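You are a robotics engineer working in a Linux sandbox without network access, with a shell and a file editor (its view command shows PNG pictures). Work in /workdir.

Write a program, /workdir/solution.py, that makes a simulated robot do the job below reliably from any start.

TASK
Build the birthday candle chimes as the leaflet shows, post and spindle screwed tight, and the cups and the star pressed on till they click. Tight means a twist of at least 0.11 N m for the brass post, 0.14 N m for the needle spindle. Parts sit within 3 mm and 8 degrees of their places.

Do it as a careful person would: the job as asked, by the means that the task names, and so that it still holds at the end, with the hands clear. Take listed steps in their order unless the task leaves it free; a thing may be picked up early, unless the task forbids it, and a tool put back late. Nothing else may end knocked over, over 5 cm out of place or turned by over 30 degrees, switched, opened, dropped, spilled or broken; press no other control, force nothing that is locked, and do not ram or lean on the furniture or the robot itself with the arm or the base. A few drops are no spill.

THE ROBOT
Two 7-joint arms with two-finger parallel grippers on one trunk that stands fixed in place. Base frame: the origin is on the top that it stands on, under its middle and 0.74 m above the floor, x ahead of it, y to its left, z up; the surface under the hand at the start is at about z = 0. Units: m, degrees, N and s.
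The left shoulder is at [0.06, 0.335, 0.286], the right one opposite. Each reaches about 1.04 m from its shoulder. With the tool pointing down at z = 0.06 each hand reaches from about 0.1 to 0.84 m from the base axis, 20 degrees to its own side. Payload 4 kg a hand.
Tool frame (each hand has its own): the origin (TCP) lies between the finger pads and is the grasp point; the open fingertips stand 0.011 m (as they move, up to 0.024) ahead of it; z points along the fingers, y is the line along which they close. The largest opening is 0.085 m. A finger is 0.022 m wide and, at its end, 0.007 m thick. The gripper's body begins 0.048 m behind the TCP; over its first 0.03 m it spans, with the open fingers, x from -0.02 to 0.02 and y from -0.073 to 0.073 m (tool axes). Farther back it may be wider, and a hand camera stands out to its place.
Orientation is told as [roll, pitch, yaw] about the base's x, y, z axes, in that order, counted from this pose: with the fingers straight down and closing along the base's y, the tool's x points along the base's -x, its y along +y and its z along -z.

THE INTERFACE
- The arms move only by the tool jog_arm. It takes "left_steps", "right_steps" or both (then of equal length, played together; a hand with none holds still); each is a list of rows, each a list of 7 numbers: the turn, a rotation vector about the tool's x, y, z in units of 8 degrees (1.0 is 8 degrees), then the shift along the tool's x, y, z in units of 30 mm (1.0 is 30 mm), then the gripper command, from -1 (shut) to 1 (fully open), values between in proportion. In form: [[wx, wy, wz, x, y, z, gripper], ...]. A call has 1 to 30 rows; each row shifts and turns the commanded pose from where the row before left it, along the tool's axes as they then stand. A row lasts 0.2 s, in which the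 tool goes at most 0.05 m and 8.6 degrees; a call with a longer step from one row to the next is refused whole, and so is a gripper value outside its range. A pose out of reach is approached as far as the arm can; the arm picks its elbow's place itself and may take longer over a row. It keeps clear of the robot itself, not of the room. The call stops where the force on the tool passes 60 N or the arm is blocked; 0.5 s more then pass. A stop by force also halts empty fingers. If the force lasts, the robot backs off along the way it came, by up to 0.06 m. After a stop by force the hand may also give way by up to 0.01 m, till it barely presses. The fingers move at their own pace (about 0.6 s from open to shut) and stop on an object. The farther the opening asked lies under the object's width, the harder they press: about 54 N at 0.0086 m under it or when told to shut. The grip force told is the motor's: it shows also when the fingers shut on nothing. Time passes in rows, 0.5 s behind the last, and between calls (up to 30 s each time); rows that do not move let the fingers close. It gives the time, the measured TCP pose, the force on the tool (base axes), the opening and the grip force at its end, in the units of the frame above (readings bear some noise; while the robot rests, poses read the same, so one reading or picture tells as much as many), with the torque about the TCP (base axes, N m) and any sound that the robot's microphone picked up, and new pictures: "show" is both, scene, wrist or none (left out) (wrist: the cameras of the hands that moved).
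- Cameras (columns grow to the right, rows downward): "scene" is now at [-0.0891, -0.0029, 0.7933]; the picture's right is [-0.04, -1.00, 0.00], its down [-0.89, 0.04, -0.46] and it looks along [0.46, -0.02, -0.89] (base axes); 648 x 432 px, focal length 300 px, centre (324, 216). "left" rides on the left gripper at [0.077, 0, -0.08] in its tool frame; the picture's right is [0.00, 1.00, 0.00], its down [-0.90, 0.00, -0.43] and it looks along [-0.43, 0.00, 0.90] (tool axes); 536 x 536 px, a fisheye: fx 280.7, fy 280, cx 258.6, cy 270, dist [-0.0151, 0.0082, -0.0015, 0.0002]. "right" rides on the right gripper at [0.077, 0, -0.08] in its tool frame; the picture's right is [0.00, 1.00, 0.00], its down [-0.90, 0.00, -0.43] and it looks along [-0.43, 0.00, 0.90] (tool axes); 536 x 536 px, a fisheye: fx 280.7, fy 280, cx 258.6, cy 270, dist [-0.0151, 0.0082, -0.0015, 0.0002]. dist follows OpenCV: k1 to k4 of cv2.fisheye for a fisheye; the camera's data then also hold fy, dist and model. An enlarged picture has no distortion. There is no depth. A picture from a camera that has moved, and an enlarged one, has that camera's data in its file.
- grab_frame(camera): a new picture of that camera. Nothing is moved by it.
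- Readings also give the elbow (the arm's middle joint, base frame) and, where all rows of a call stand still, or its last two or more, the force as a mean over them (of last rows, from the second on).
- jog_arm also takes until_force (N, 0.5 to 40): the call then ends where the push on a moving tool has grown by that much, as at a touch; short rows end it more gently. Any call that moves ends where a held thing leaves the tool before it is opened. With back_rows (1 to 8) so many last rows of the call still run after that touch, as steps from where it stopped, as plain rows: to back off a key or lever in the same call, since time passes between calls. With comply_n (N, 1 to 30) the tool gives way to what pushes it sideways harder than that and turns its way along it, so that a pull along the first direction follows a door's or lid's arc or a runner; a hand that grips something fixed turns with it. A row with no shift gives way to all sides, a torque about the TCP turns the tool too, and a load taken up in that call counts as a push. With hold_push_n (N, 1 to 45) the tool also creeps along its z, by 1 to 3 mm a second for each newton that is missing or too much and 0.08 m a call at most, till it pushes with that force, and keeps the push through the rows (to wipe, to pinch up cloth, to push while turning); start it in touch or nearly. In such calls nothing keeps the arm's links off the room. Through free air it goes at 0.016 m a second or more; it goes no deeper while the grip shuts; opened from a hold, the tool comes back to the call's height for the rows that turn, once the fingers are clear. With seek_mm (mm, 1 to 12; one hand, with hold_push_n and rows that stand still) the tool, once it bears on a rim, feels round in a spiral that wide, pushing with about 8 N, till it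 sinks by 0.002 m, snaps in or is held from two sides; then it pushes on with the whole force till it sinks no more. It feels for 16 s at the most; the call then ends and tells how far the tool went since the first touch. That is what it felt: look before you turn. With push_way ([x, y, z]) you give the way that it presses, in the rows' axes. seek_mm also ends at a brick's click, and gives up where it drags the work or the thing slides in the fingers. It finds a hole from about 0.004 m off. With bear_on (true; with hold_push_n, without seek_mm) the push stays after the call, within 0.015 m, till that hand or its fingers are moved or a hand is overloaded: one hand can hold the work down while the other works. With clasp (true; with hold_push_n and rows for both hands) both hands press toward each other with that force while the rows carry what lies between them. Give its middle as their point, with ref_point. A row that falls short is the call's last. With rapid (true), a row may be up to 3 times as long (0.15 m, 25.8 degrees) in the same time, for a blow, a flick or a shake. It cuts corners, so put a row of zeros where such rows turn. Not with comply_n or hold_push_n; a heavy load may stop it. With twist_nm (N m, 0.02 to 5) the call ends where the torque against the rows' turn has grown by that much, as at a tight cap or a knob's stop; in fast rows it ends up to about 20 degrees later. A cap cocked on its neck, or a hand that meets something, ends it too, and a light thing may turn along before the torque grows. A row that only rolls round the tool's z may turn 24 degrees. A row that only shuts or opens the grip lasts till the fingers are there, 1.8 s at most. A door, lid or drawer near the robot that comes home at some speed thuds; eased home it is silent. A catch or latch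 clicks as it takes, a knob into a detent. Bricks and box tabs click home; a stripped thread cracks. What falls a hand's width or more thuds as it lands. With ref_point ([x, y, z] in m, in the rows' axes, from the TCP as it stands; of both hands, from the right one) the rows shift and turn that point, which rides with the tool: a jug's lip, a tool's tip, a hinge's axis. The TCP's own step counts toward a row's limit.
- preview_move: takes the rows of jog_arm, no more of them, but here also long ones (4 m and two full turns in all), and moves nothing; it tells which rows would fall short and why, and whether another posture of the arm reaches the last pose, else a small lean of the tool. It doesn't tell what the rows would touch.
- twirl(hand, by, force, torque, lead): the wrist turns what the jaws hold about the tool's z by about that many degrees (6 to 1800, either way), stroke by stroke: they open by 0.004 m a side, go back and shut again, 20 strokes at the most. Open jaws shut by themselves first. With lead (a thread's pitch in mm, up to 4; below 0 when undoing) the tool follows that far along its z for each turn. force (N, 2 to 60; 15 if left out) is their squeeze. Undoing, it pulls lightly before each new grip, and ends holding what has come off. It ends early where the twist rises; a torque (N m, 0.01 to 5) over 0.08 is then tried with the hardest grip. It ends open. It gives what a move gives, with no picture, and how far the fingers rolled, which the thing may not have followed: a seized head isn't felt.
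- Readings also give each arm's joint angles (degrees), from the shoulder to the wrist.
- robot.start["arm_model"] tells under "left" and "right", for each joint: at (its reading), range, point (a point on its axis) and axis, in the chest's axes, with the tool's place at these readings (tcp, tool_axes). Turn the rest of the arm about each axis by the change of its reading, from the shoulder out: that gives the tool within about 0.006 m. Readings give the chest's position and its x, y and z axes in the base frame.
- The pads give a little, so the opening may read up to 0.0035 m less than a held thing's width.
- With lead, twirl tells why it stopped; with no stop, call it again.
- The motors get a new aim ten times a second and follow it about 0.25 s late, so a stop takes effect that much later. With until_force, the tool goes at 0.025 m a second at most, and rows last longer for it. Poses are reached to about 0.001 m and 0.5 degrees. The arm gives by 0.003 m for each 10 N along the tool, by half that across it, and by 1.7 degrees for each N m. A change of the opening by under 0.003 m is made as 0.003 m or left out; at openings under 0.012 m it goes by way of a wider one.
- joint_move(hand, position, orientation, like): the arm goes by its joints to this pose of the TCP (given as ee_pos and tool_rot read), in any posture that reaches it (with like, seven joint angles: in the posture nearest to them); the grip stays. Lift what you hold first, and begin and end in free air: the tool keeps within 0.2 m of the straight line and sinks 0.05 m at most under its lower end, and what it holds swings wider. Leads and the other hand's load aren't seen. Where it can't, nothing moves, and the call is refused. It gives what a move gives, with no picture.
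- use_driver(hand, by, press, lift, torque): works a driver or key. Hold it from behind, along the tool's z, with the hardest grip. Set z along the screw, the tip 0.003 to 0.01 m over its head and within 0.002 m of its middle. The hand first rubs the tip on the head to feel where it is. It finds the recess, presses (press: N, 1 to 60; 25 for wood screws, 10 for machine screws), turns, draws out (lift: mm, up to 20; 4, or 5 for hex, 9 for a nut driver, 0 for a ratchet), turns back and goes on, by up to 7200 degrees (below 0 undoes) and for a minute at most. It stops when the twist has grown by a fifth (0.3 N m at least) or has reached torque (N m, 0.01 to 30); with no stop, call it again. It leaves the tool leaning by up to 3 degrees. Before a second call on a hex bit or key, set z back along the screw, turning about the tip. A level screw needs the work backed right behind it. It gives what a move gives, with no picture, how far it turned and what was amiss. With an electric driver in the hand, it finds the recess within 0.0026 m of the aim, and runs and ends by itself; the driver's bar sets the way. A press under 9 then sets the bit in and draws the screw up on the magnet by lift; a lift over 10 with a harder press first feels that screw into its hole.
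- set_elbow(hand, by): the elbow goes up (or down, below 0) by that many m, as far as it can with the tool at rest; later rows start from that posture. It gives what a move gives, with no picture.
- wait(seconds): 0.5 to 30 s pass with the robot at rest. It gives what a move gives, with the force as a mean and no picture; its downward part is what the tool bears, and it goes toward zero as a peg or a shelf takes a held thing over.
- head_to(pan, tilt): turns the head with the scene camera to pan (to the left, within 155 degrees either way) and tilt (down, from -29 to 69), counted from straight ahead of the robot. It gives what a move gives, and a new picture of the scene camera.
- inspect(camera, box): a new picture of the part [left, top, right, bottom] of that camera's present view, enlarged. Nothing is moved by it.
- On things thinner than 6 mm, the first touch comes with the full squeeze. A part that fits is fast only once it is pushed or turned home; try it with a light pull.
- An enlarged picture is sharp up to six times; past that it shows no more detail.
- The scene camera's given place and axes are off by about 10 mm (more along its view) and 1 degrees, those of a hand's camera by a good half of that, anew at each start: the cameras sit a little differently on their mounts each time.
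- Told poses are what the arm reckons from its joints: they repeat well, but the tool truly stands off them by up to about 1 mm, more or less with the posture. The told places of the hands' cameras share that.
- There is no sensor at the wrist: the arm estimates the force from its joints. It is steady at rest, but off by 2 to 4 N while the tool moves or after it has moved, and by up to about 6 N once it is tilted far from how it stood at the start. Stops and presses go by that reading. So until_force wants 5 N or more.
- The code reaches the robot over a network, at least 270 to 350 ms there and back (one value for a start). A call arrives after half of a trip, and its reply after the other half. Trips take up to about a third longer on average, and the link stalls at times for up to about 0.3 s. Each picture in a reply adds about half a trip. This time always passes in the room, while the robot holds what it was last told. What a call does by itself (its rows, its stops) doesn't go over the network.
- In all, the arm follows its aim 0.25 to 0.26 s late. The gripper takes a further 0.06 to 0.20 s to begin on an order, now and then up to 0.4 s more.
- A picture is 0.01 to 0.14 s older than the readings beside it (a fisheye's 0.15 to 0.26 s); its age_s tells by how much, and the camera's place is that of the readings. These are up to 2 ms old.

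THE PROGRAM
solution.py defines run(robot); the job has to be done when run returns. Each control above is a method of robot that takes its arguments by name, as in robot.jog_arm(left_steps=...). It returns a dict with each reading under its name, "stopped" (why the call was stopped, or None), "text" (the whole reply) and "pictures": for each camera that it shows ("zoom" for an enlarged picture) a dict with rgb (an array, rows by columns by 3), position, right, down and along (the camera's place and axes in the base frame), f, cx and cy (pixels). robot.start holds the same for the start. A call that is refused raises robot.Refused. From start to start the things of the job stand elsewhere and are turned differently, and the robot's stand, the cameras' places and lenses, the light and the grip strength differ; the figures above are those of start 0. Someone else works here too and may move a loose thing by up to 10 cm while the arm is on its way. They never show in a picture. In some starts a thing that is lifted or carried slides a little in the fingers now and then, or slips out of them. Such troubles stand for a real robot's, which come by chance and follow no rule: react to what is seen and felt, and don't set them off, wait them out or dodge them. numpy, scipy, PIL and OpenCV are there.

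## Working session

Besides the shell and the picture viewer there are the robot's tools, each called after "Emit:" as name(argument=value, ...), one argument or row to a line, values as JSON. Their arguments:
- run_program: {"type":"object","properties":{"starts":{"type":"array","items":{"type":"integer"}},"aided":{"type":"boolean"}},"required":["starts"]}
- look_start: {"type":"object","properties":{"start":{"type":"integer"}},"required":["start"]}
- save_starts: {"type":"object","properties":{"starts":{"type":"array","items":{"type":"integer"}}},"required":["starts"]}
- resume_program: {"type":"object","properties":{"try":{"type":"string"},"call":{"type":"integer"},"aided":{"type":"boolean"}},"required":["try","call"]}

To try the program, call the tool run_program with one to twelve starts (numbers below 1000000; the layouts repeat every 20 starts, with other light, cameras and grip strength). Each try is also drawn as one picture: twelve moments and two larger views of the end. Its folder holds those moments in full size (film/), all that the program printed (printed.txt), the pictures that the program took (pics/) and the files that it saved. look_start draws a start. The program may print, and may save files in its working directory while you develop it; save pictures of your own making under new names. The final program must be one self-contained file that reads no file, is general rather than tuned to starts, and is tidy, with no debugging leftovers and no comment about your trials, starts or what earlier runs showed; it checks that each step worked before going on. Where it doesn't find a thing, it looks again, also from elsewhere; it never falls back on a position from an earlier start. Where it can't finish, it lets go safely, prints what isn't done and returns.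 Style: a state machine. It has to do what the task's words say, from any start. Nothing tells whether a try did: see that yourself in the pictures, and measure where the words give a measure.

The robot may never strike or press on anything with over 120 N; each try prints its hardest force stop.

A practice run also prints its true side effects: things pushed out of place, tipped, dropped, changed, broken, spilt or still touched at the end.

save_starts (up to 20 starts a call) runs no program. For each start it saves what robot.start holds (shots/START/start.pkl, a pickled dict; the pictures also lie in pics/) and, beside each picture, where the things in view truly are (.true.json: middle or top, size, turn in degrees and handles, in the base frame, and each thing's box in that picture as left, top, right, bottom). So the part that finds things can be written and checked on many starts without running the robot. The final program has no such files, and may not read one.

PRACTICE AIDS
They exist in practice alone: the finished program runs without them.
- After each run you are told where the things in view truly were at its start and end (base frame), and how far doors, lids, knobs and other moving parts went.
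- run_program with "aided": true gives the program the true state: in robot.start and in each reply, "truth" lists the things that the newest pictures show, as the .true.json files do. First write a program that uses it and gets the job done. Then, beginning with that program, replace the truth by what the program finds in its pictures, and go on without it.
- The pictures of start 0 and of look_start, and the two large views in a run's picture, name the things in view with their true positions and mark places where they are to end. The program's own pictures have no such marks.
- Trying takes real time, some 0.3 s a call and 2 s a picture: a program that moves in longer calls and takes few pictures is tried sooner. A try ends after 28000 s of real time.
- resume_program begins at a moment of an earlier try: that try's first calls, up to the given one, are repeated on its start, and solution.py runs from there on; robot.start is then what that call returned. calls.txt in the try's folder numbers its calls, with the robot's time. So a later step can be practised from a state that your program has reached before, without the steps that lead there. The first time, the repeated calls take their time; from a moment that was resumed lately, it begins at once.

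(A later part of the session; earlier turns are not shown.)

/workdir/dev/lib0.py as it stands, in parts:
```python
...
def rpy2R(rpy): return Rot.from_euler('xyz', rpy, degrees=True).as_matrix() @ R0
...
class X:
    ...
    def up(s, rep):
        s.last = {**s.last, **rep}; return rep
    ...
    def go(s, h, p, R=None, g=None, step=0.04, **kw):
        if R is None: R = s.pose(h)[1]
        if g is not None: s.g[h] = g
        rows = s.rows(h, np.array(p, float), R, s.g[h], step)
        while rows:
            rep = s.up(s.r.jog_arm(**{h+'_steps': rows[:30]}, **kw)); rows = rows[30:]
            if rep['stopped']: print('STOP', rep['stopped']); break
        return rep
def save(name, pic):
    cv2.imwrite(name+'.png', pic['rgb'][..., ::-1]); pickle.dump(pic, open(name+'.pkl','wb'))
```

View /tmp/a.png

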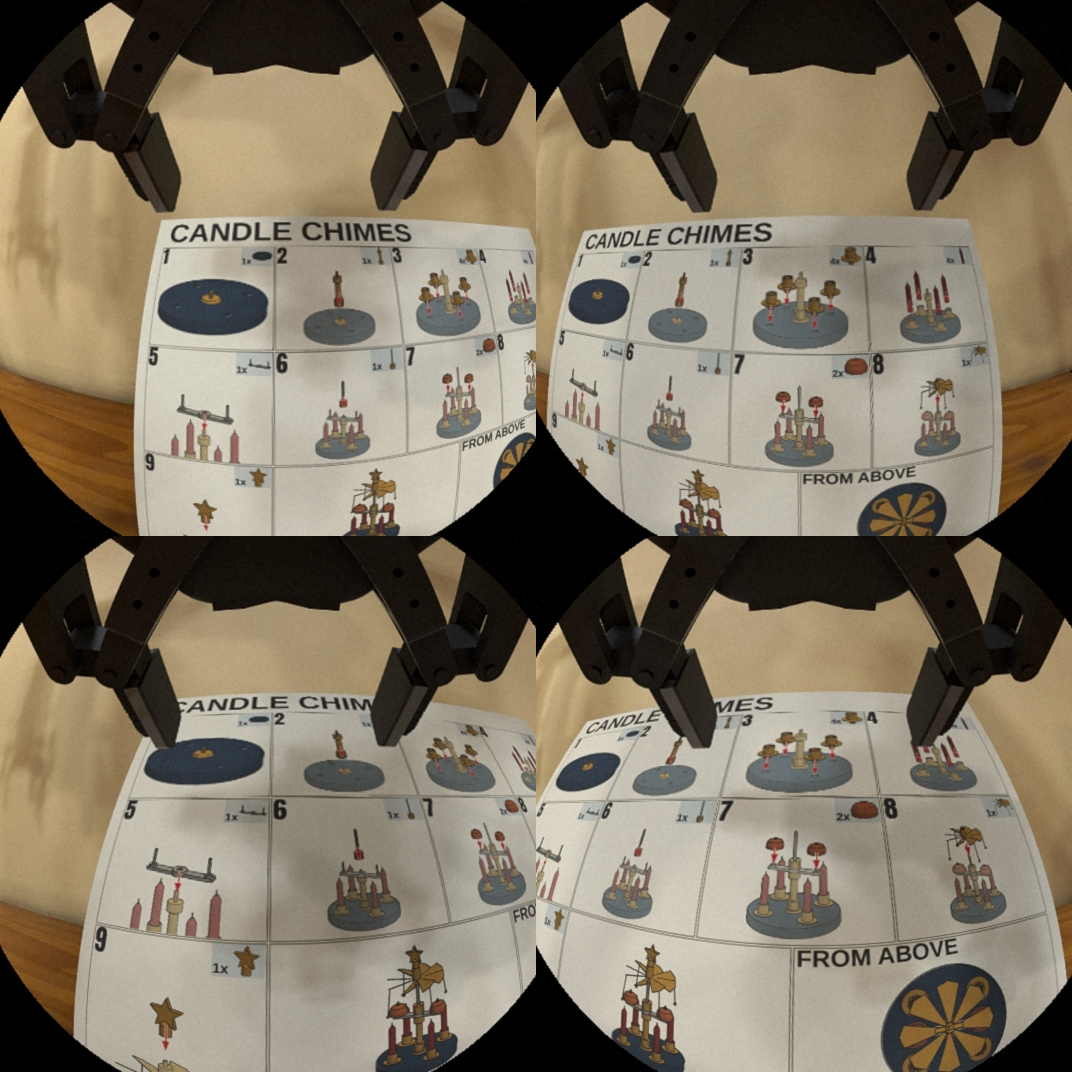

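View /tmp/b.png

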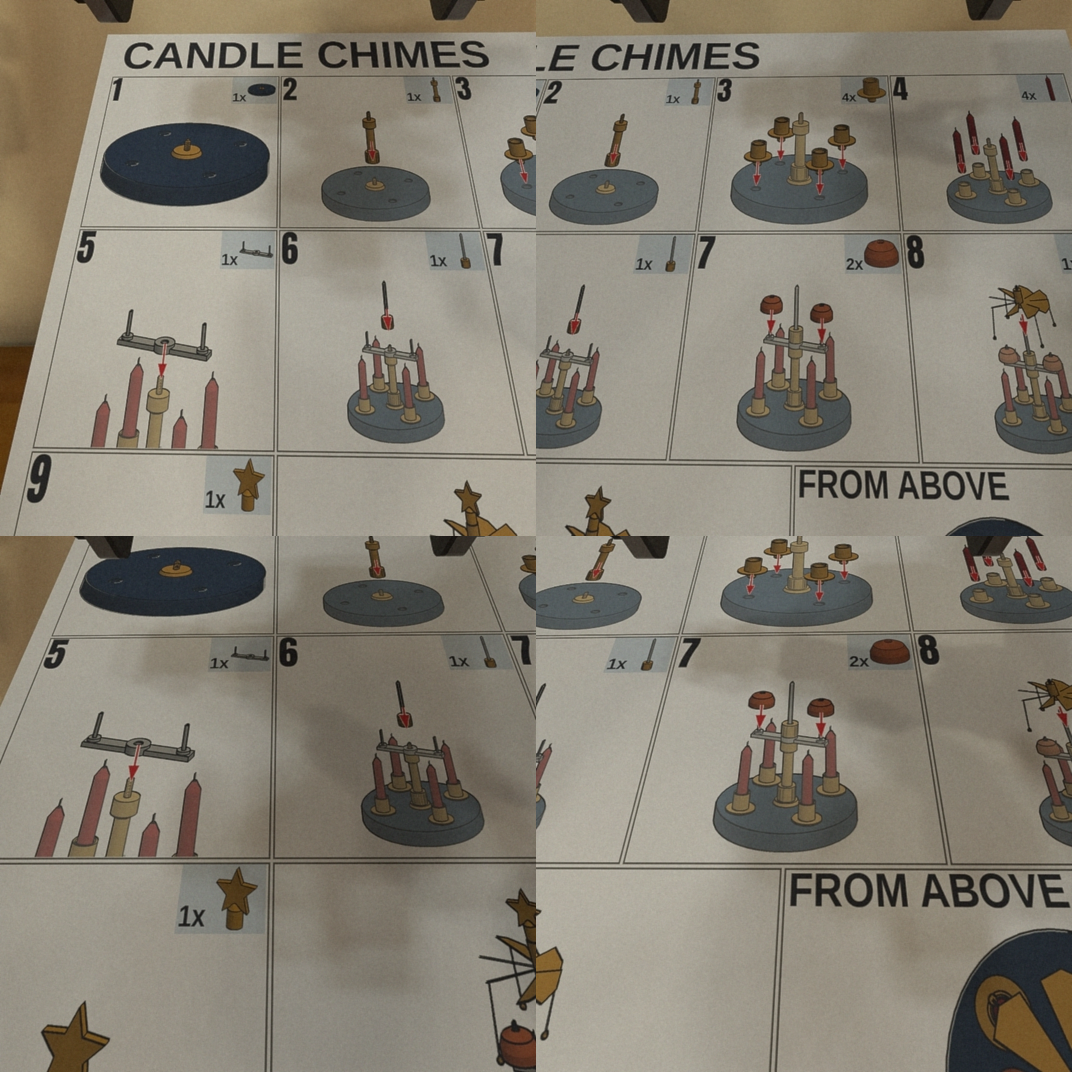

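```bash
cd /workdir; cat >> dev/lib0.py <<'EOF'
def proj(pic, P):
    d = np.array(P)-pic['position']; x,y,z = d@pic['right'], d@pic['down'], d@pic['along']
    if 'dist' not in pic: return pic['cx']+pic['f']*x/z, pic['cy']+pic['f']*y/z
    r = np.hypot(x,y); th = np.arctan2(r,z); k=pic['dist']
    td = th*(1+k[0]*th**2+k[1]*th**4+k[2]*th**6+k[3]*th**8)
    return pic['cx']+pic['f']*td*x/r, pic['cy']+pic['fy']*td*y/r
CAMP = np.array([0.077,0,-0.08]); CAMA=np.array([-0.43,0,0.903])
def lookpose(P, dist, rpy, up=0.):
    R = rpy2R(rpy)
    a = Rot.from_euler('y', up, degrees=True).apply(CAMA)
    return np.array(P) - R@(CAMP + a*dist), R
def zoom(x, h, P, size, name):
    pic = x.last['pictures'][h]
    u,v = proj(pic,P); d = np.linalg.norm(np.array(P)-pic['position']); s = max(45, size/d*281/2)
    z = x.r.inspect(camera=h, box=[int(u-s),int(v-s),int(u+s),int(v+s)])
    save(name, z['pictures']['zoom'])
EOF
cat dev/lib0.py > solution.py; cat >> solution.py <<'EOF'
def run(robot):
    x = X(robot)
    r = x.go('right', [0.5,0.0,0.2], rpy2R([0,-45,0]), show='wrist')
    save('w', r['pictures']['right'])
    n=0
    for b in [[110,60,230,180],[230,60,350,180],[110,170,230,290],[200,170,320,290],[300,170,420,290],[330,60,450,180]]:
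        z = robot.inspect(camera='right', box=b); save(f'wz{n}', z['pictures']['zoom']); n+=1
    x.go('right', [0.4,-0.1,0.3], rpy2R([0,0,0]))
    things = dict(post=([0.346,-0.143,0.061],0.13), bracket=([0.256,-0.177,0.039],0.13), star=([0.313,-0.151,0.018],0.07), bell=([0.468,-0.134,0.016],0.06), bell2=([0.199,-0.207,0.016],0.06),
       wheel=([0.416,-0.301,0.053],0.17), spindle=([0.234,-0.419,0.008],0.11), base=([0.216,0.05,0.02],0.2))
    for k,(P,s) in things.items():
        for j,(rpy,d) in enumerate([([0,25,0],0.24),([0,-25,0],0.27)]):
            p,R = lookpose(P,d,rpy,-8)
            r = x.go('right', p, R, show='wrist'); print(k, p, r['right_ee_pos'], r['right_tool_rot'])
            save(f'{k}{j}', r['pictures']['right'])
            zoom(x,'right',P,s,f'{k}{j}z')
EOF
```

```text
(no output)
```

Emit:
run_program(
  starts=[0],
  aided=true,
)

```text
start 0: the program ran to its end; ended at 62 s after 40 calls; force stops 0; side effects: none; picture: runs/005_start0/film.png
truly, at the start (base frame, m): blue chime base middle [0.216, 0.05, 0.019], turned 171.0 degrees; red chime candle middle [0.358, 0.387, 0.051], turned -88.0 degrees; red chime candle middle [0.361, 0.327, 0.051], turned -88.0 degrees; red chime candle middle [0.363, 0.267, 0.051], turned -88.0 degrees; red chime candle middle [0.365, 0.207, 0.051], turned -88.0 degrees; steel bell bracket middle [0.256, -0.177, 0.039], turned -97.0 degrees; copper bell middle [0.468, -0.134, 0.016], turned 99.0 degrees; copper bell middle [0.199, -0.207, 0.016], turned 64.0 degrees; brass vane wheel middle [0.416, -0.301, 0.053], turned -91.0 degrees; brass candle cup middle [0.197, 0.421, 0.017], turned 106.0 degrees; brass candle cup middle [0.348, 0.437, 0.015], turned -27.0 degrees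; brass candle cup middle [0.182, 0.217, 0.017], turned 95.0 degrees; brass candle cup middle [0.441, 0.328, 0.017], turned -118.0 degrees; brass post middle [0.346, -0.143, 0.061], turned -97.0 degrees; needle spindle middle [0.234, -0.419, 0.008], turned 11.0 degrees; yellow star middle [0.313, -0.151, 0.018], turned 92.0 degrees
truly, at the end (base frame, m): blue chime base middle [0.216, 0.05, 0.019], turned 171.0 degrees; red chime candle middle [0.358, 0.387, 0.051], turned -88.0 degrees; red chime candle middle [0.361, 0.327, 0.051], turned -88.0 degrees; red chime candle middle [0.363, 0.267, 0.051], turned -88.0 degrees; red chime candle middle [0.365, 0.207, 0.051], turned -88.0 degrees; steel bell bracket middle [0.256, -0.177, 0.039], turned -97.0 degrees; copper bell middle [0.468, -0.134, 0.016], turned 99.0 degrees; copper bell middle [0.199, -0.207, 0.016], turned 64.0 degrees; brass vane wheel middle [0.416, -0.301, 0.053], turned -91.0 degrees; brass candle cup middle [0.197, 0.421, 0.017], turned 106.0 degrees; brass candle cup middle [0.348, 0.437, 0.015], turned -27.0 degrees; brass candle cup middle [0.182, 0.217, 0.017], turned 95.0 degrees; brass candle cup middle [0.441, 0.328, 0.017], turned -118.0 degrees; brass post middle [0.346, -0.143, 0.061], turned -97.0 degrees; needle spindle middle [0.234, -0.419, 0.008], turned 11.0 degrees; yellow star middle [0.313, -0.151, 0.018], turned 92.0 degrees
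post [ 0.34664838 -0.143       0.1933769 ] [0.3459, -0.1436, 0.193] [-0.1, 25.2, -0.1]
post [ 0.21943706 -0.143       0.16228066] [0.2193, -0.1425, 0.1634] [-0.2, -24.9, -0.1]
bracket [ 0.25664838 -0.177       0.1713769 ] [0.257, -0.177, 0.1707] [0.2, 25.0, 0.2]
bracket [ 0.12943706 -0.177       0.14028066] [0.1688, -0.1772, 0.15] [-0.4, -9.3, 0.3]
star [ 0.31364838 -0.151       0.1503769 ] [0.3138, -0.1522, 0.1497] [0.2, 25.4, -0.3]
star [ 0.18643706 -0.151       0.11928066] [0.2128, -0.1503, 0.1262] [0.1, -14.8, 0.1]
bell [ 0.46864838 -0.134       0.1483769 ] [0.4692, -0.1343, 0.1493] [0.2, 25.0, -0.1]
bell [ 0.34143706 -0.134       0.11728066] [0.3409, -0.1346, 0.1167] [-0.5, -25.2, 0.2]
bell2 [ 0.19964838 -0.207       0.1483769 ] [0.1999, -0.2073, 0.1486] [0.3, 25.0, 0.2]
bell2 [ 0.07243706 -0.207       0.11728066] [0.1523, -0.2078, 0.1363] [0.2, 6.3, 0.4]
wheel [ 0.41664838 -0.301       0.1853769 ] [0.4156, -0.3014, 0.1857] [0.0, 25.1, -0.3]
wheel [ 0.28943706 -0.301       0.15428066] [0.3114, -0.3014, 0.1596] [0.1, -16.6, -0.1]
spindle [ 0.23464838 -0.419       0.1403769 ] [0.3019, -0.3156, 0.157] [-0.2, -11.3, 0.0]
spindle [ 0.10743706 -0.419       0.10928066] [0.2917, -0.3211, 0.1552] [-0.4, -11.6, -0.1]
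base [0.21664838 0.05       0.1523769 ] [0.2172, 0.0504, 0.1524] [-0.1, 25.0, -0.2]
base [0.08943706 0.05       0.12128066] [0.1025, 0.0495, 0.1251] [0.1, -20.0, -0.2]
```

```bash
cd /workdir; cat > dev/mont.py <<'EOF'
import cv2, numpy as np, sys
def mont(files, out, cols=3, size=500, flip=False, label=True):
    ims=[]
    for f in files:
        im=cv2.imread(f) if isinstance(f,str) else f
        if flip: im=im[::-1,::-1]
        s=size/max(im.shape[:2]); im=cv2.resize(im,None,fx=s,fy=s,interpolation=cv2.INTER_AREA if s<1 else cv2.INTER_CUBIC)
        c=np.zeros((size,size,3),np.uint8); c[:min(size,im.shape[0]),:min(size,im.shape[1])]=im[:size,:size]
        if label and isinstance(f,str): cv2.putText(c,f.split('/')[-1][:-4],(4,16),0,0.5,(255,255,255),1)
        ims.append(c)
    while len(ims)%cols: ims.append(np.zeros((size,size,3),np.uint8))
    cv2.imwrite(out,np.vstack([np.hstack(ims[i:i+cols]) for i in range(0,len(ims),cols)]))
if __name__=='__main__':
    mont(sys.argv[4:],sys.argv[1],int(sys.argv[2]),abs(int(sys.argv[3])),int(sys.argv[3])<0)
EOF
cd runs/005_start0; python3 ../../dev/mont.py /tmp/a.png 3 -500 wz?.png; python3 ../../dev/mont.py /tmp/b.png 4 -400 *[01]z.png
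```

```text
(no output)
```

View /tmp/a.png

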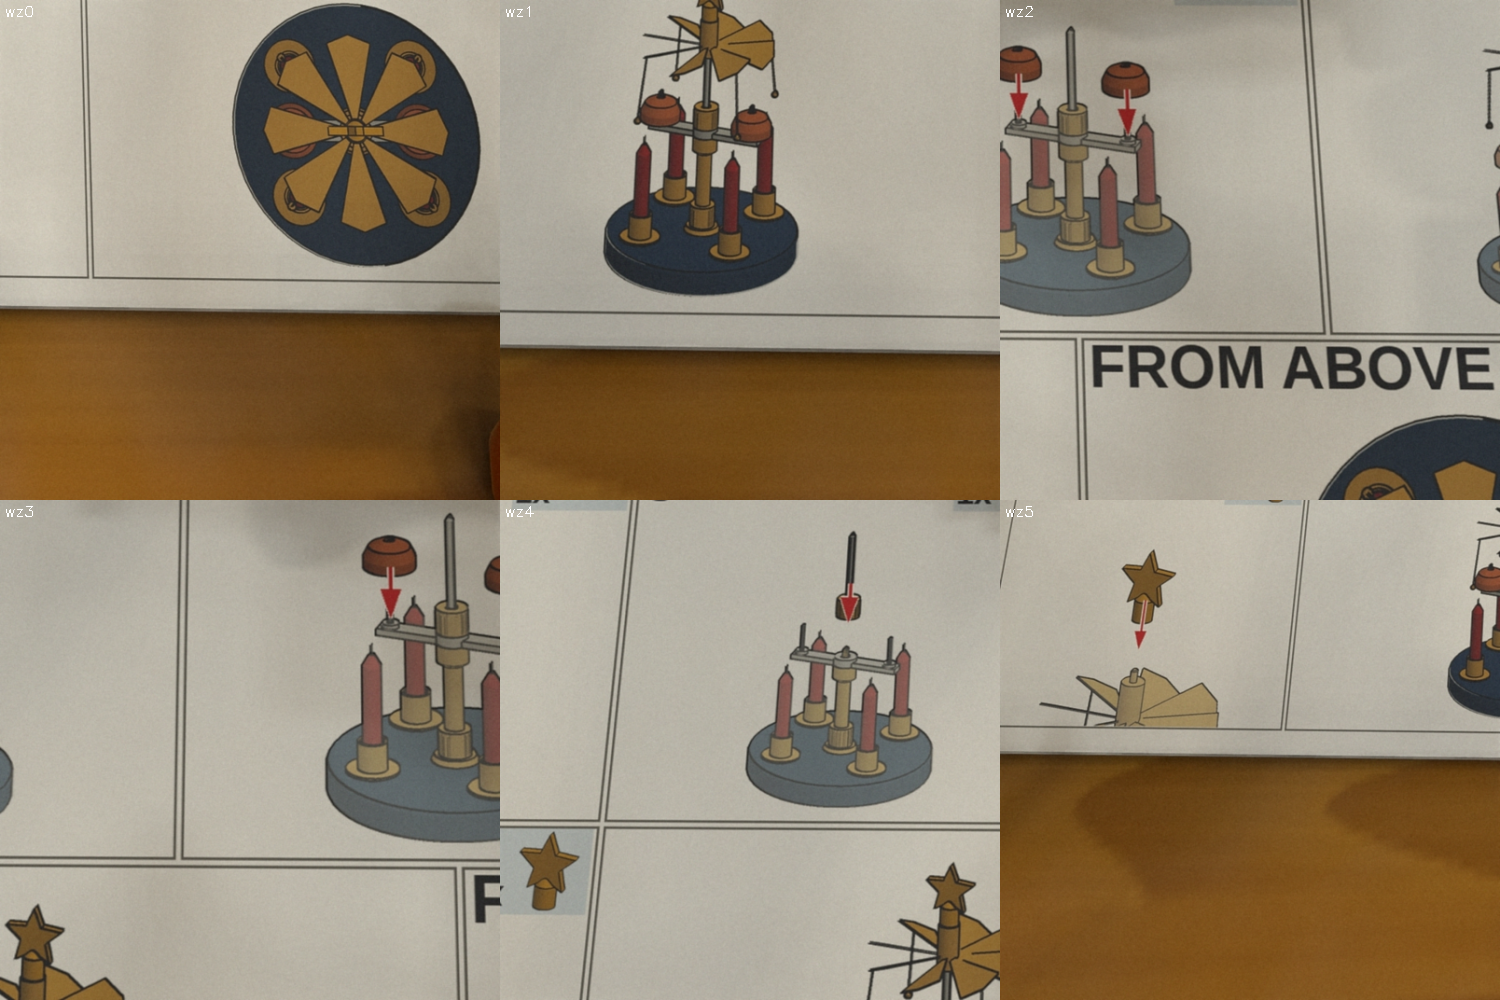

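View /tmp/b.png

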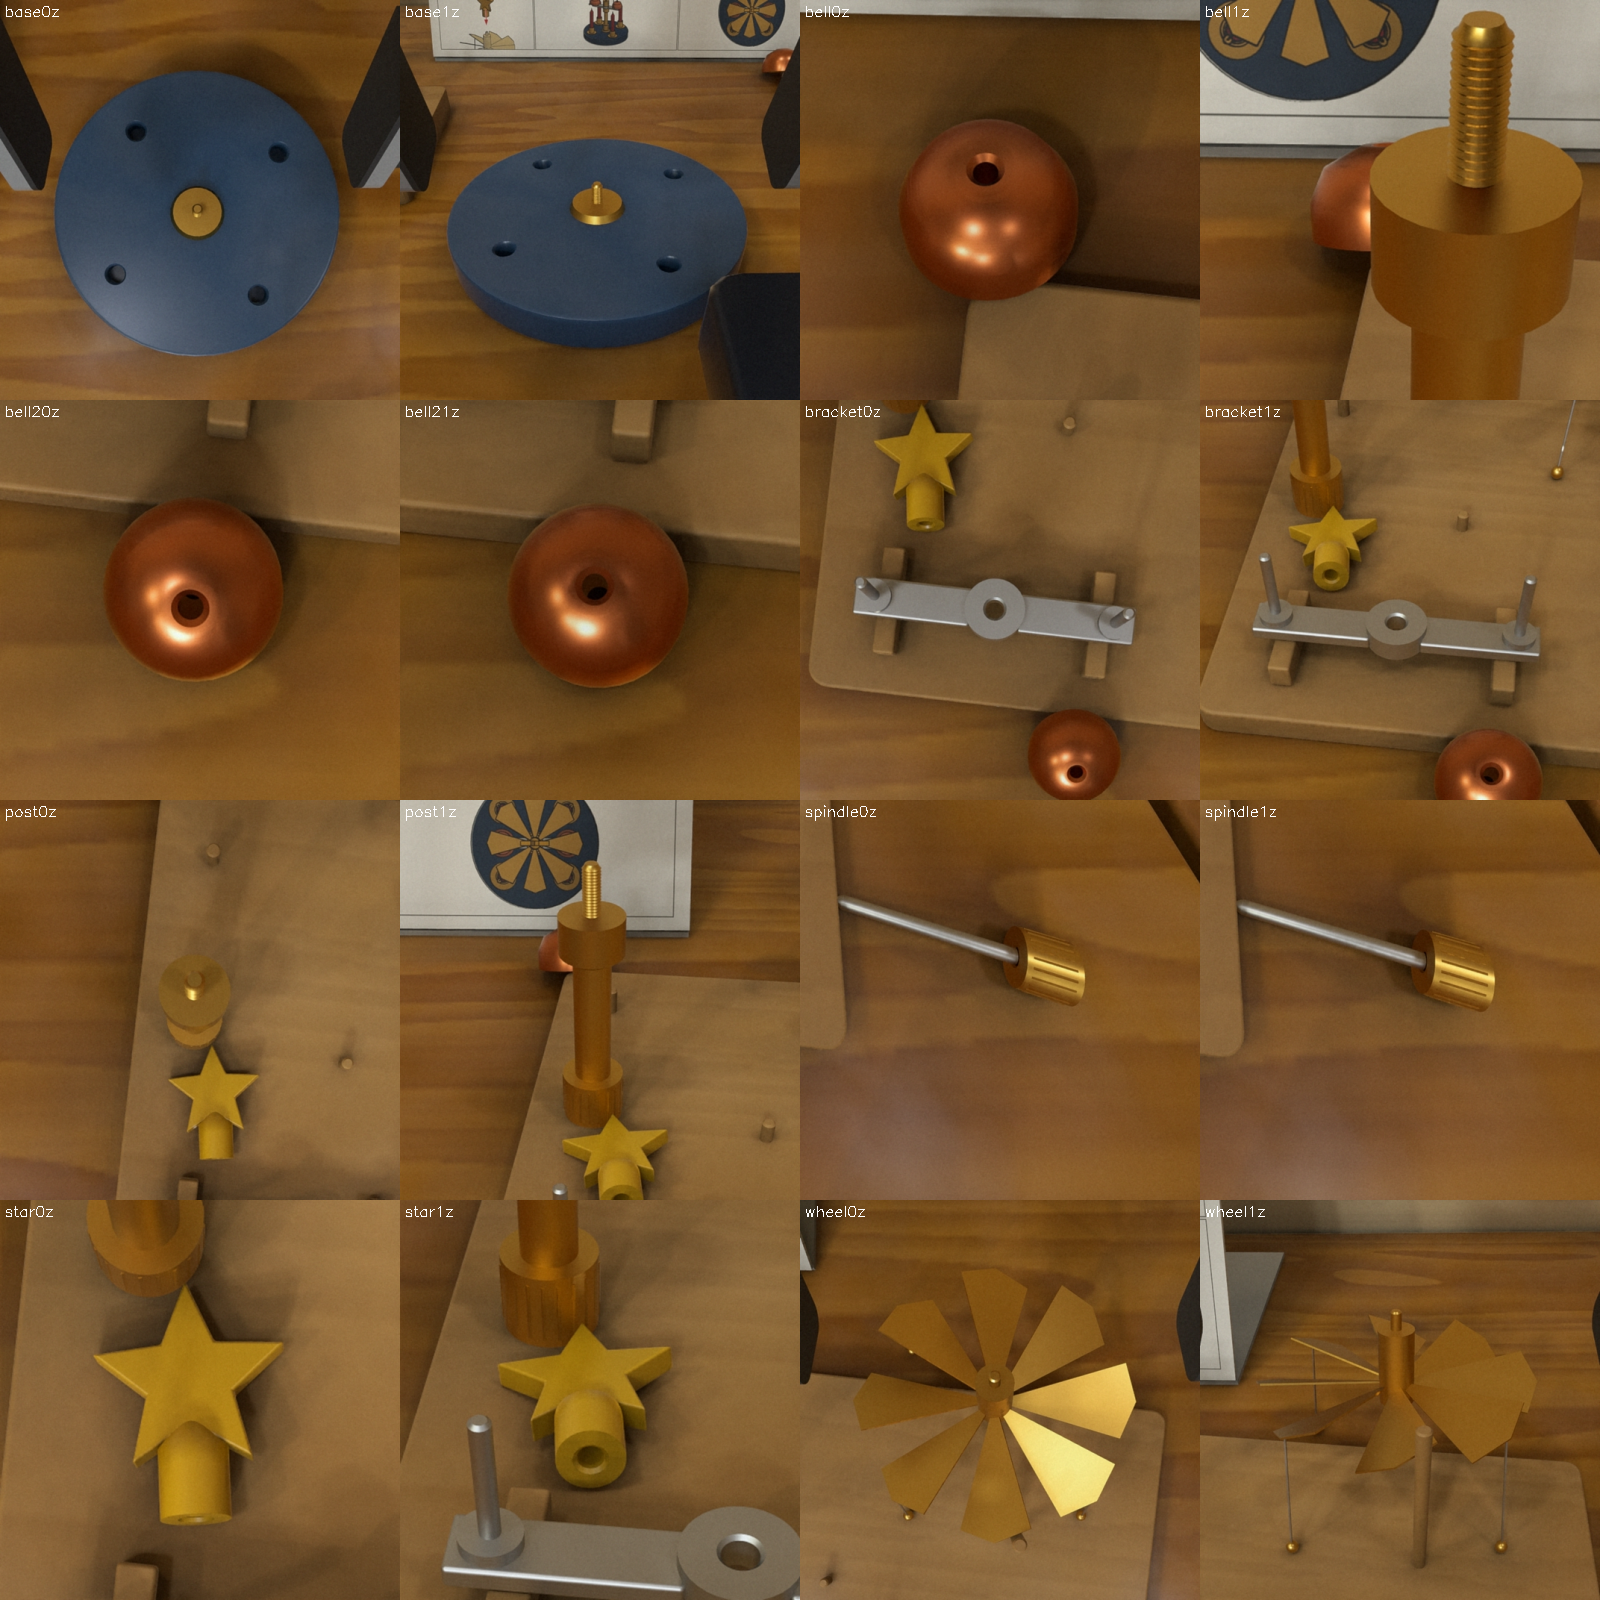

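```bash
cd /workdir; python3 dev/mont.py /tmp/a.png 5 380 $(for i in $(seq 0 19); do echo shots/$i/pics/000_right.png; done); python3 -c "
import cv2, numpy, scipy; print(cv2.__version__, numpy.__version__, scipy.__version__)
import pkgutil; print([m.name for m in pkgutil.iter_modules() if 'site-packages' in str(getattr(m.module_finder,'path',''))])"; which gcc cc g++ clang; lscpu | head -30
```

```text
4.12.0 2.3.5 1.16.1
['OpenGL', 'PIL', 'absl', 'etils', 'fsspec', 'glfw', 'importlib_resources', 'mujoco', 'numpy', 'scipy', 'typing_extensions', 'zipp']which: no gcc in (/usr/local/sbin:/usr/local/bin:/usr/sbin:/usr/bin:/sbin:/bin)
which: no cc in (/usr/local/sbin:/usr/local/bin:/usr/sbin:/usr/bin:/sbin:/bin)
which: no g++ in (/usr/local/sbin:/usr/local/bin:/usr/sbin:/usr/bin:/sbin:/bin)
which: no clang in (/usr/local/sbin:/usr/local/bin:/usr/sbin:/usr/bin:/sbin:/bin)
bash: lscpu: command not found
```

View /tmp/a.png

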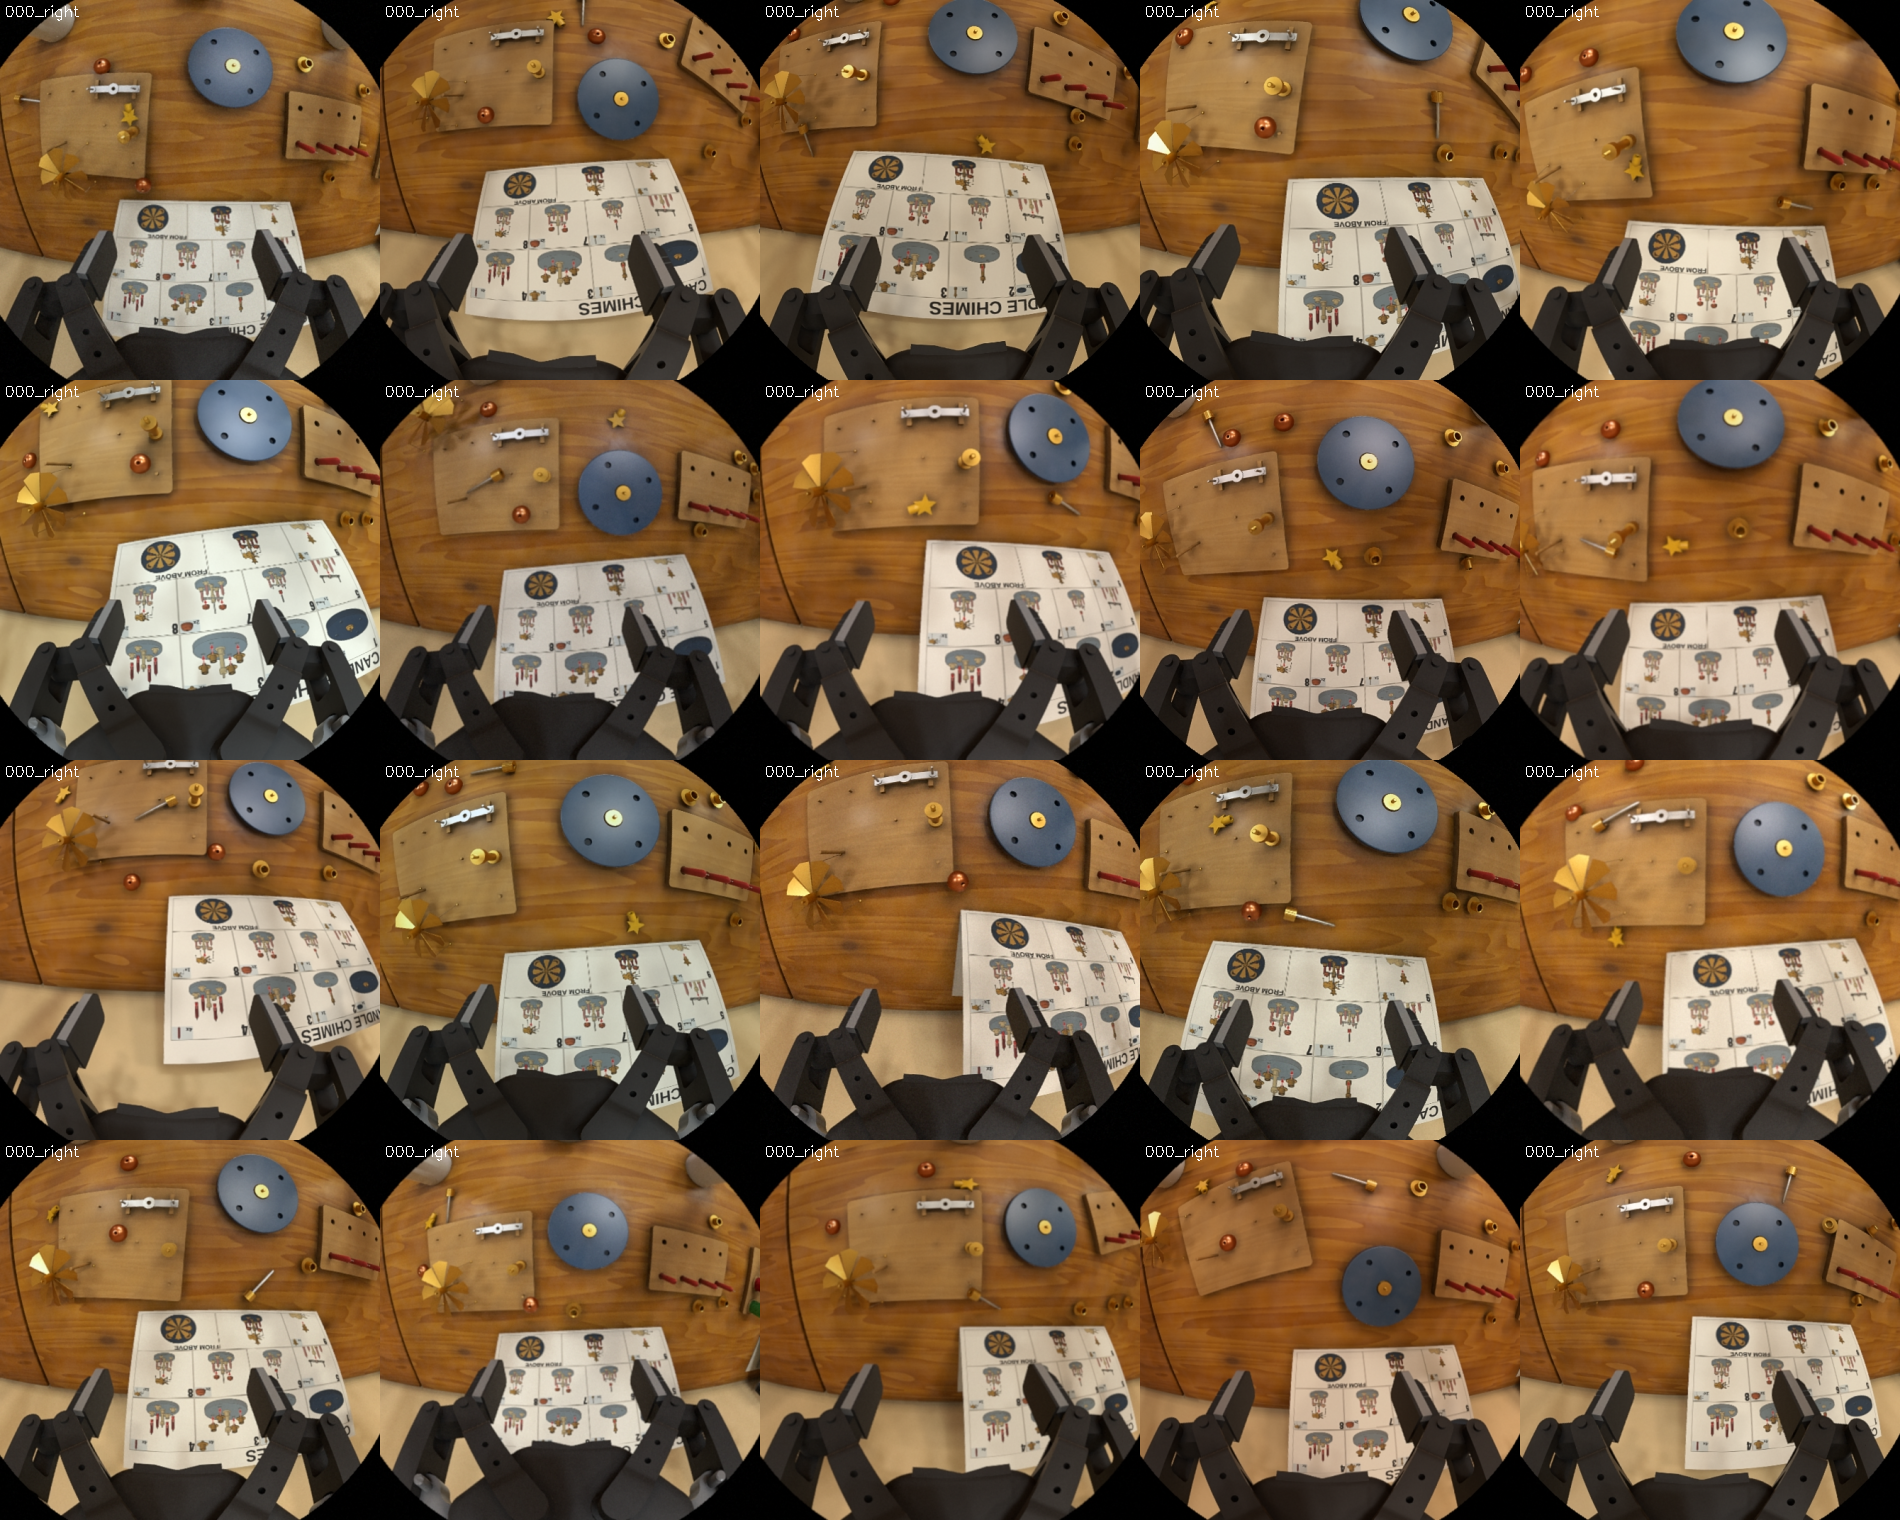

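```bash
cd /workdir; cat dev/lib0.py > solution.py; cat >> solution.py <<'EOF'
def run(robot):
    x = X(robot)
    def sh(r,tag=''): print(tag, r['time'], r['right_ee_pos'], r['right_tool_rot'], r['right_contact_force'], r['right_width'], r['right_finger_force'], r['right_joint angles'], r['stopped'])
    P=[0.40,-0.02,0.15]
    for i in range(4): sh(x.go('right', P, rpy2R([0,0,0])), 'corr')
    for i in range(2): sh(x.up(robot.jog_arm(right_steps=[[0,0,0,0,0,0,1]])), 'zero')
    for i in range(4): sh(x.up(robot.jog_arm(right_steps=[[0,0,0,0.01,0,0,1]])), 'x-0.3mm')
    for i in range(4): sh(x.up(robot.jog_arm(right_steps=[[0,0,0,-0.01,0,0,1]])), 'x+0.3mm')
    for i in range(4): sh(x.up(robot.jog_arm(right_steps=[[0,0,0,0,0.01,0,1]])), 'y+0.3mm')
    r=robot.preview_move(right_steps=[[0,0,10,0,0,0,1],[0,0,-20,0,0,0,1],[0,0,-10,0,0,0,1]]); print({k:v for k,v in r.items()})
    r=robot.preview_move(right_steps=[[0,11,0,0,0,0,1]]); print({k:v for k,v in r.items()})
    r=robot.preview_move(right_steps=[[0,-11,0,0,0,0,1]]); print({k:v for k,v in r.items()})
    for g in [-1,-0.7,-0.5,-0.1,0.4,1]:
        sh(x.go('right', [0.40,-0.02,0.032], rpy2R([0,0,0]), g=g))
        sh(x.up(robot.jog_arm(right_steps=[[0,0,0,0,0,0,g]]*3)))
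        r=x.go('right', [0.40,-0.02,0.0], rpy2R([0,0,0]), step=0.0012, until_force=6); sh(r,f'touch {g}')
        r=x.up(robot.wait(seconds=0.5)); sh(r)
    print(r['text']); print([k for k in r])
    r=x.go('right', [0.40,-0.02,0.15], rpy2R([0,0,0]))
    r=robot.joint_move(hand='right', position=[0.3,-0.1,0.25], orientation=[0,0,120]); print(r['text'])
EOF
```

```text
(no output)
```

Emit:
run_program(
  starts=[0],
)

```text
start 0: the program ran to its end; ended at 82 s after 47 calls; force stops 0; side effects: none; picture: runs/006_start0/film.png
truly, at the start (base frame, m): blue chime base middle [0.216, 0.05, 0.019], turned 171.0 degrees; red chime candle middle [0.358, 0.387, 0.051], turned -88.0 degrees; red chime candle middle [0.361, 0.327, 0.051], turned -88.0 degrees; red chime candle middle [0.363, 0.267, 0.051], turned -88.0 degrees; red chime candle middle [0.365, 0.207, 0.051], turned -88.0 degrees; steel bell bracket middle [0.256, -0.177, 0.039], turned -97.0 degrees; copper bell middle [0.468, -0.134, 0.016], turned 99.0 degrees; copper bell middle [0.199, -0.207, 0.016], turned 64.0 degrees; brass vane wheel middle [0.416, -0.301, 0.053], turned -91.0 degrees; brass candle cup middle [0.197, 0.421, 0.017], turned 106.0 degrees; brass candle cup middle [0.348, 0.437, 0.015], turned -27.0 degrees; brass candle cup middle [0.182, 0.217, 0.017], turned 95.0 degrees; brass candle cup middle [0.441, 0.328, 0.017], turned -118.0 degrees; brass post middle [0.346, -0.143, 0.061], turned -97.0 degrees; needle spindle middle [0.234, -0.419, 0.008], turned 11.0 degrees; yellow star middle [0.313, -0.151, 0.018], turned 92.0 degrees
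truly, at the end (base frame, m): blue chime base middle [0.216, 0.05, 0.019], turned 171.0 degrees; red chime candle middle [0.358, 0.387, 0.051], turned -88.0 degrees; red chime candle middle [0.361, 0.327, 0.051], turned -88.0 degrees; red chime candle middle [0.363, 0.267, 0.051], turned -88.0 degrees; red chime candle middle [0.365, 0.207, 0.051], turned -88.0 degrees; steel bell bracket middle [0.256, -0.177, 0.039], turned -97.0 degrees; copper bell middle [0.468, -0.134, 0.016], turned 99.0 degrees; copper bell middle [0.199, -0.207, 0.016], turned 64.0 degrees; brass vane wheel middle [0.416, -0.301, 0.053], turned -91.0 degrees; brass candle cup middle [0.197, 0.421, 0.017], turned 106.0 degrees; brass candle cup middle [0.348, 0.437, 0.015], turned -27.0 degrees; brass candle cup middle [0.182, 0.217, 0.017], turned 95.0 degrees; brass candle cup middle [0.441, 0.328, 0.017], turned -118.0 degrees; brass post middle [0.346, -0.143, 0.061], turned -97.0 degrees; needle spindle middle [0.234, -0.419, 0.008], turned 11.0 degrees; yellow star middle [0.313, -0.151, 0.018], turned 92.0 degrees
: the force on the tool changed by as much as was asked; the commanded pose now lies on the row's line, as far along as the tool got
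touch 1 68.8 [0.4002, -0.0194, 0.0108] [0.0, -0.1, 0.0] [-1.2, 2.7, 0.4] 0.0852 0.8 [38.5, 44.6, -5.6, 103.5, 7.5, 32.2, 131.1] stopped in row 20 (right hand): the force on the tool changed by as much as was asked; the commanded pose now lies on the row's line, as far along as the tool got
 70.3 [0.4003, -0.0193, 0.0109] [0.0, -0.1, 0.0] [-1.2, 2.7, 0.0] 0.0852 0.0 [38.6, 44.6, -5.6, 103.5, 7.5, 32.2, 131.1] None
time: 70.3
left_ee_pos: [0.5162, 0.5178, 0.2752]
left_tool_rot: [0.0, 0.0, 0.0]
left_contact_force: [0.2, 0.3, -0.2]
left_mean force: [0.17, 0.3, -0.23]
left_ft_torque: [-0.05, 0.01, 0.02]
left_width: 0.0852
left_finger_force: 0.1
left_joint angles: [4.0, 30.6, 44.7, 78.7, -21.4, 79.3, -139.4]
left_elbow: [0.2779, 0.322, 0.6461]
right_ee_pos: [0.4003, -0.0193, 0.0109]
right_tool_rot: [0.0, -0.1, 0.0]
right_contact_force: [-1.2, 2.7, 0.0]
right_mean force: [-1.22, 2.64, 0.04]
right_ft_torque: [-0.51, -0.14, 0.01]
right_width: 0.0852
right_finger_force: 0.0
right_joint angles: [38.6, 44.6, -5.6, 103.5, 7.5, 32.2, 131.1]
right_elbow: [0.294, -0.15, 0.5859]
chest position: [-0.0001, -0.0001, 0.2856]
chest axes: [[1.0, 0.0, 0.0], [0.0, 1.0, 0.0], [0.0, 0.0, 1.0]]
head pan, tilt: [-2.3, 62.3]
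['stopped', 'text', 'time', 'left_ee_pos', 'left_tool_rot', 'left_contact_force', 'left_mean force', 'left_ft_torque', 'left_width', 'left_finger_force', 'left_joint angles', 'left_elbow', 'right_ee_pos', 'right_tool_rot', 'right_contact_force', 'right_mean force', 'right_ft_torque', 'right_width', 'right_finger_force', 'right_joint angles', 'right_elbow', 'chest position', 'chest axes', 'head pan, tilt', 'pictures']
time: 82.3
left_ee_pos: [0.5162, 0.5178, 0.2752]
left_tool_rot: [0.0, 0.0, 0.0]
left_contact_force: [0.2, 0.3, -0.2]
left_ft_torque: [-0.05, 0.02, 0.01]
left_width: 0.0852
left_finger_force: 0.1
left_joint angles: [4.0, 30.6, 44.7, 78.7, -21.4, 79.3, -139.4]
left_elbow: [0.2779, 0.322, 0.6461]
right_ee_pos: [0.3, -0.1001, 0.2498]
right_tool_rot: [-0.2, 0.1, 119.9]
right_contact_force: [-0.2, 1.3, 0.2]
right_ft_torque: [-0.29, -0.09, 0.04]
right_width: 0.0848
right_finger_force: 0.0
right_joint angles: [-78.7, -44.4, -75.2, 108.7, -42.7, 86.3, -48.0]
right_elbow: [-0.009, -0.0389, 0.5821]
chest position: [-0.0001, -0.0001, 0.2856]
chest axes: [[1.0, 0.0, 0.0], [0.0, 1.0, 0.0], [0.0, 0.0, 1.0]]
head pan, tilt: [-2.3, 62.3]
```

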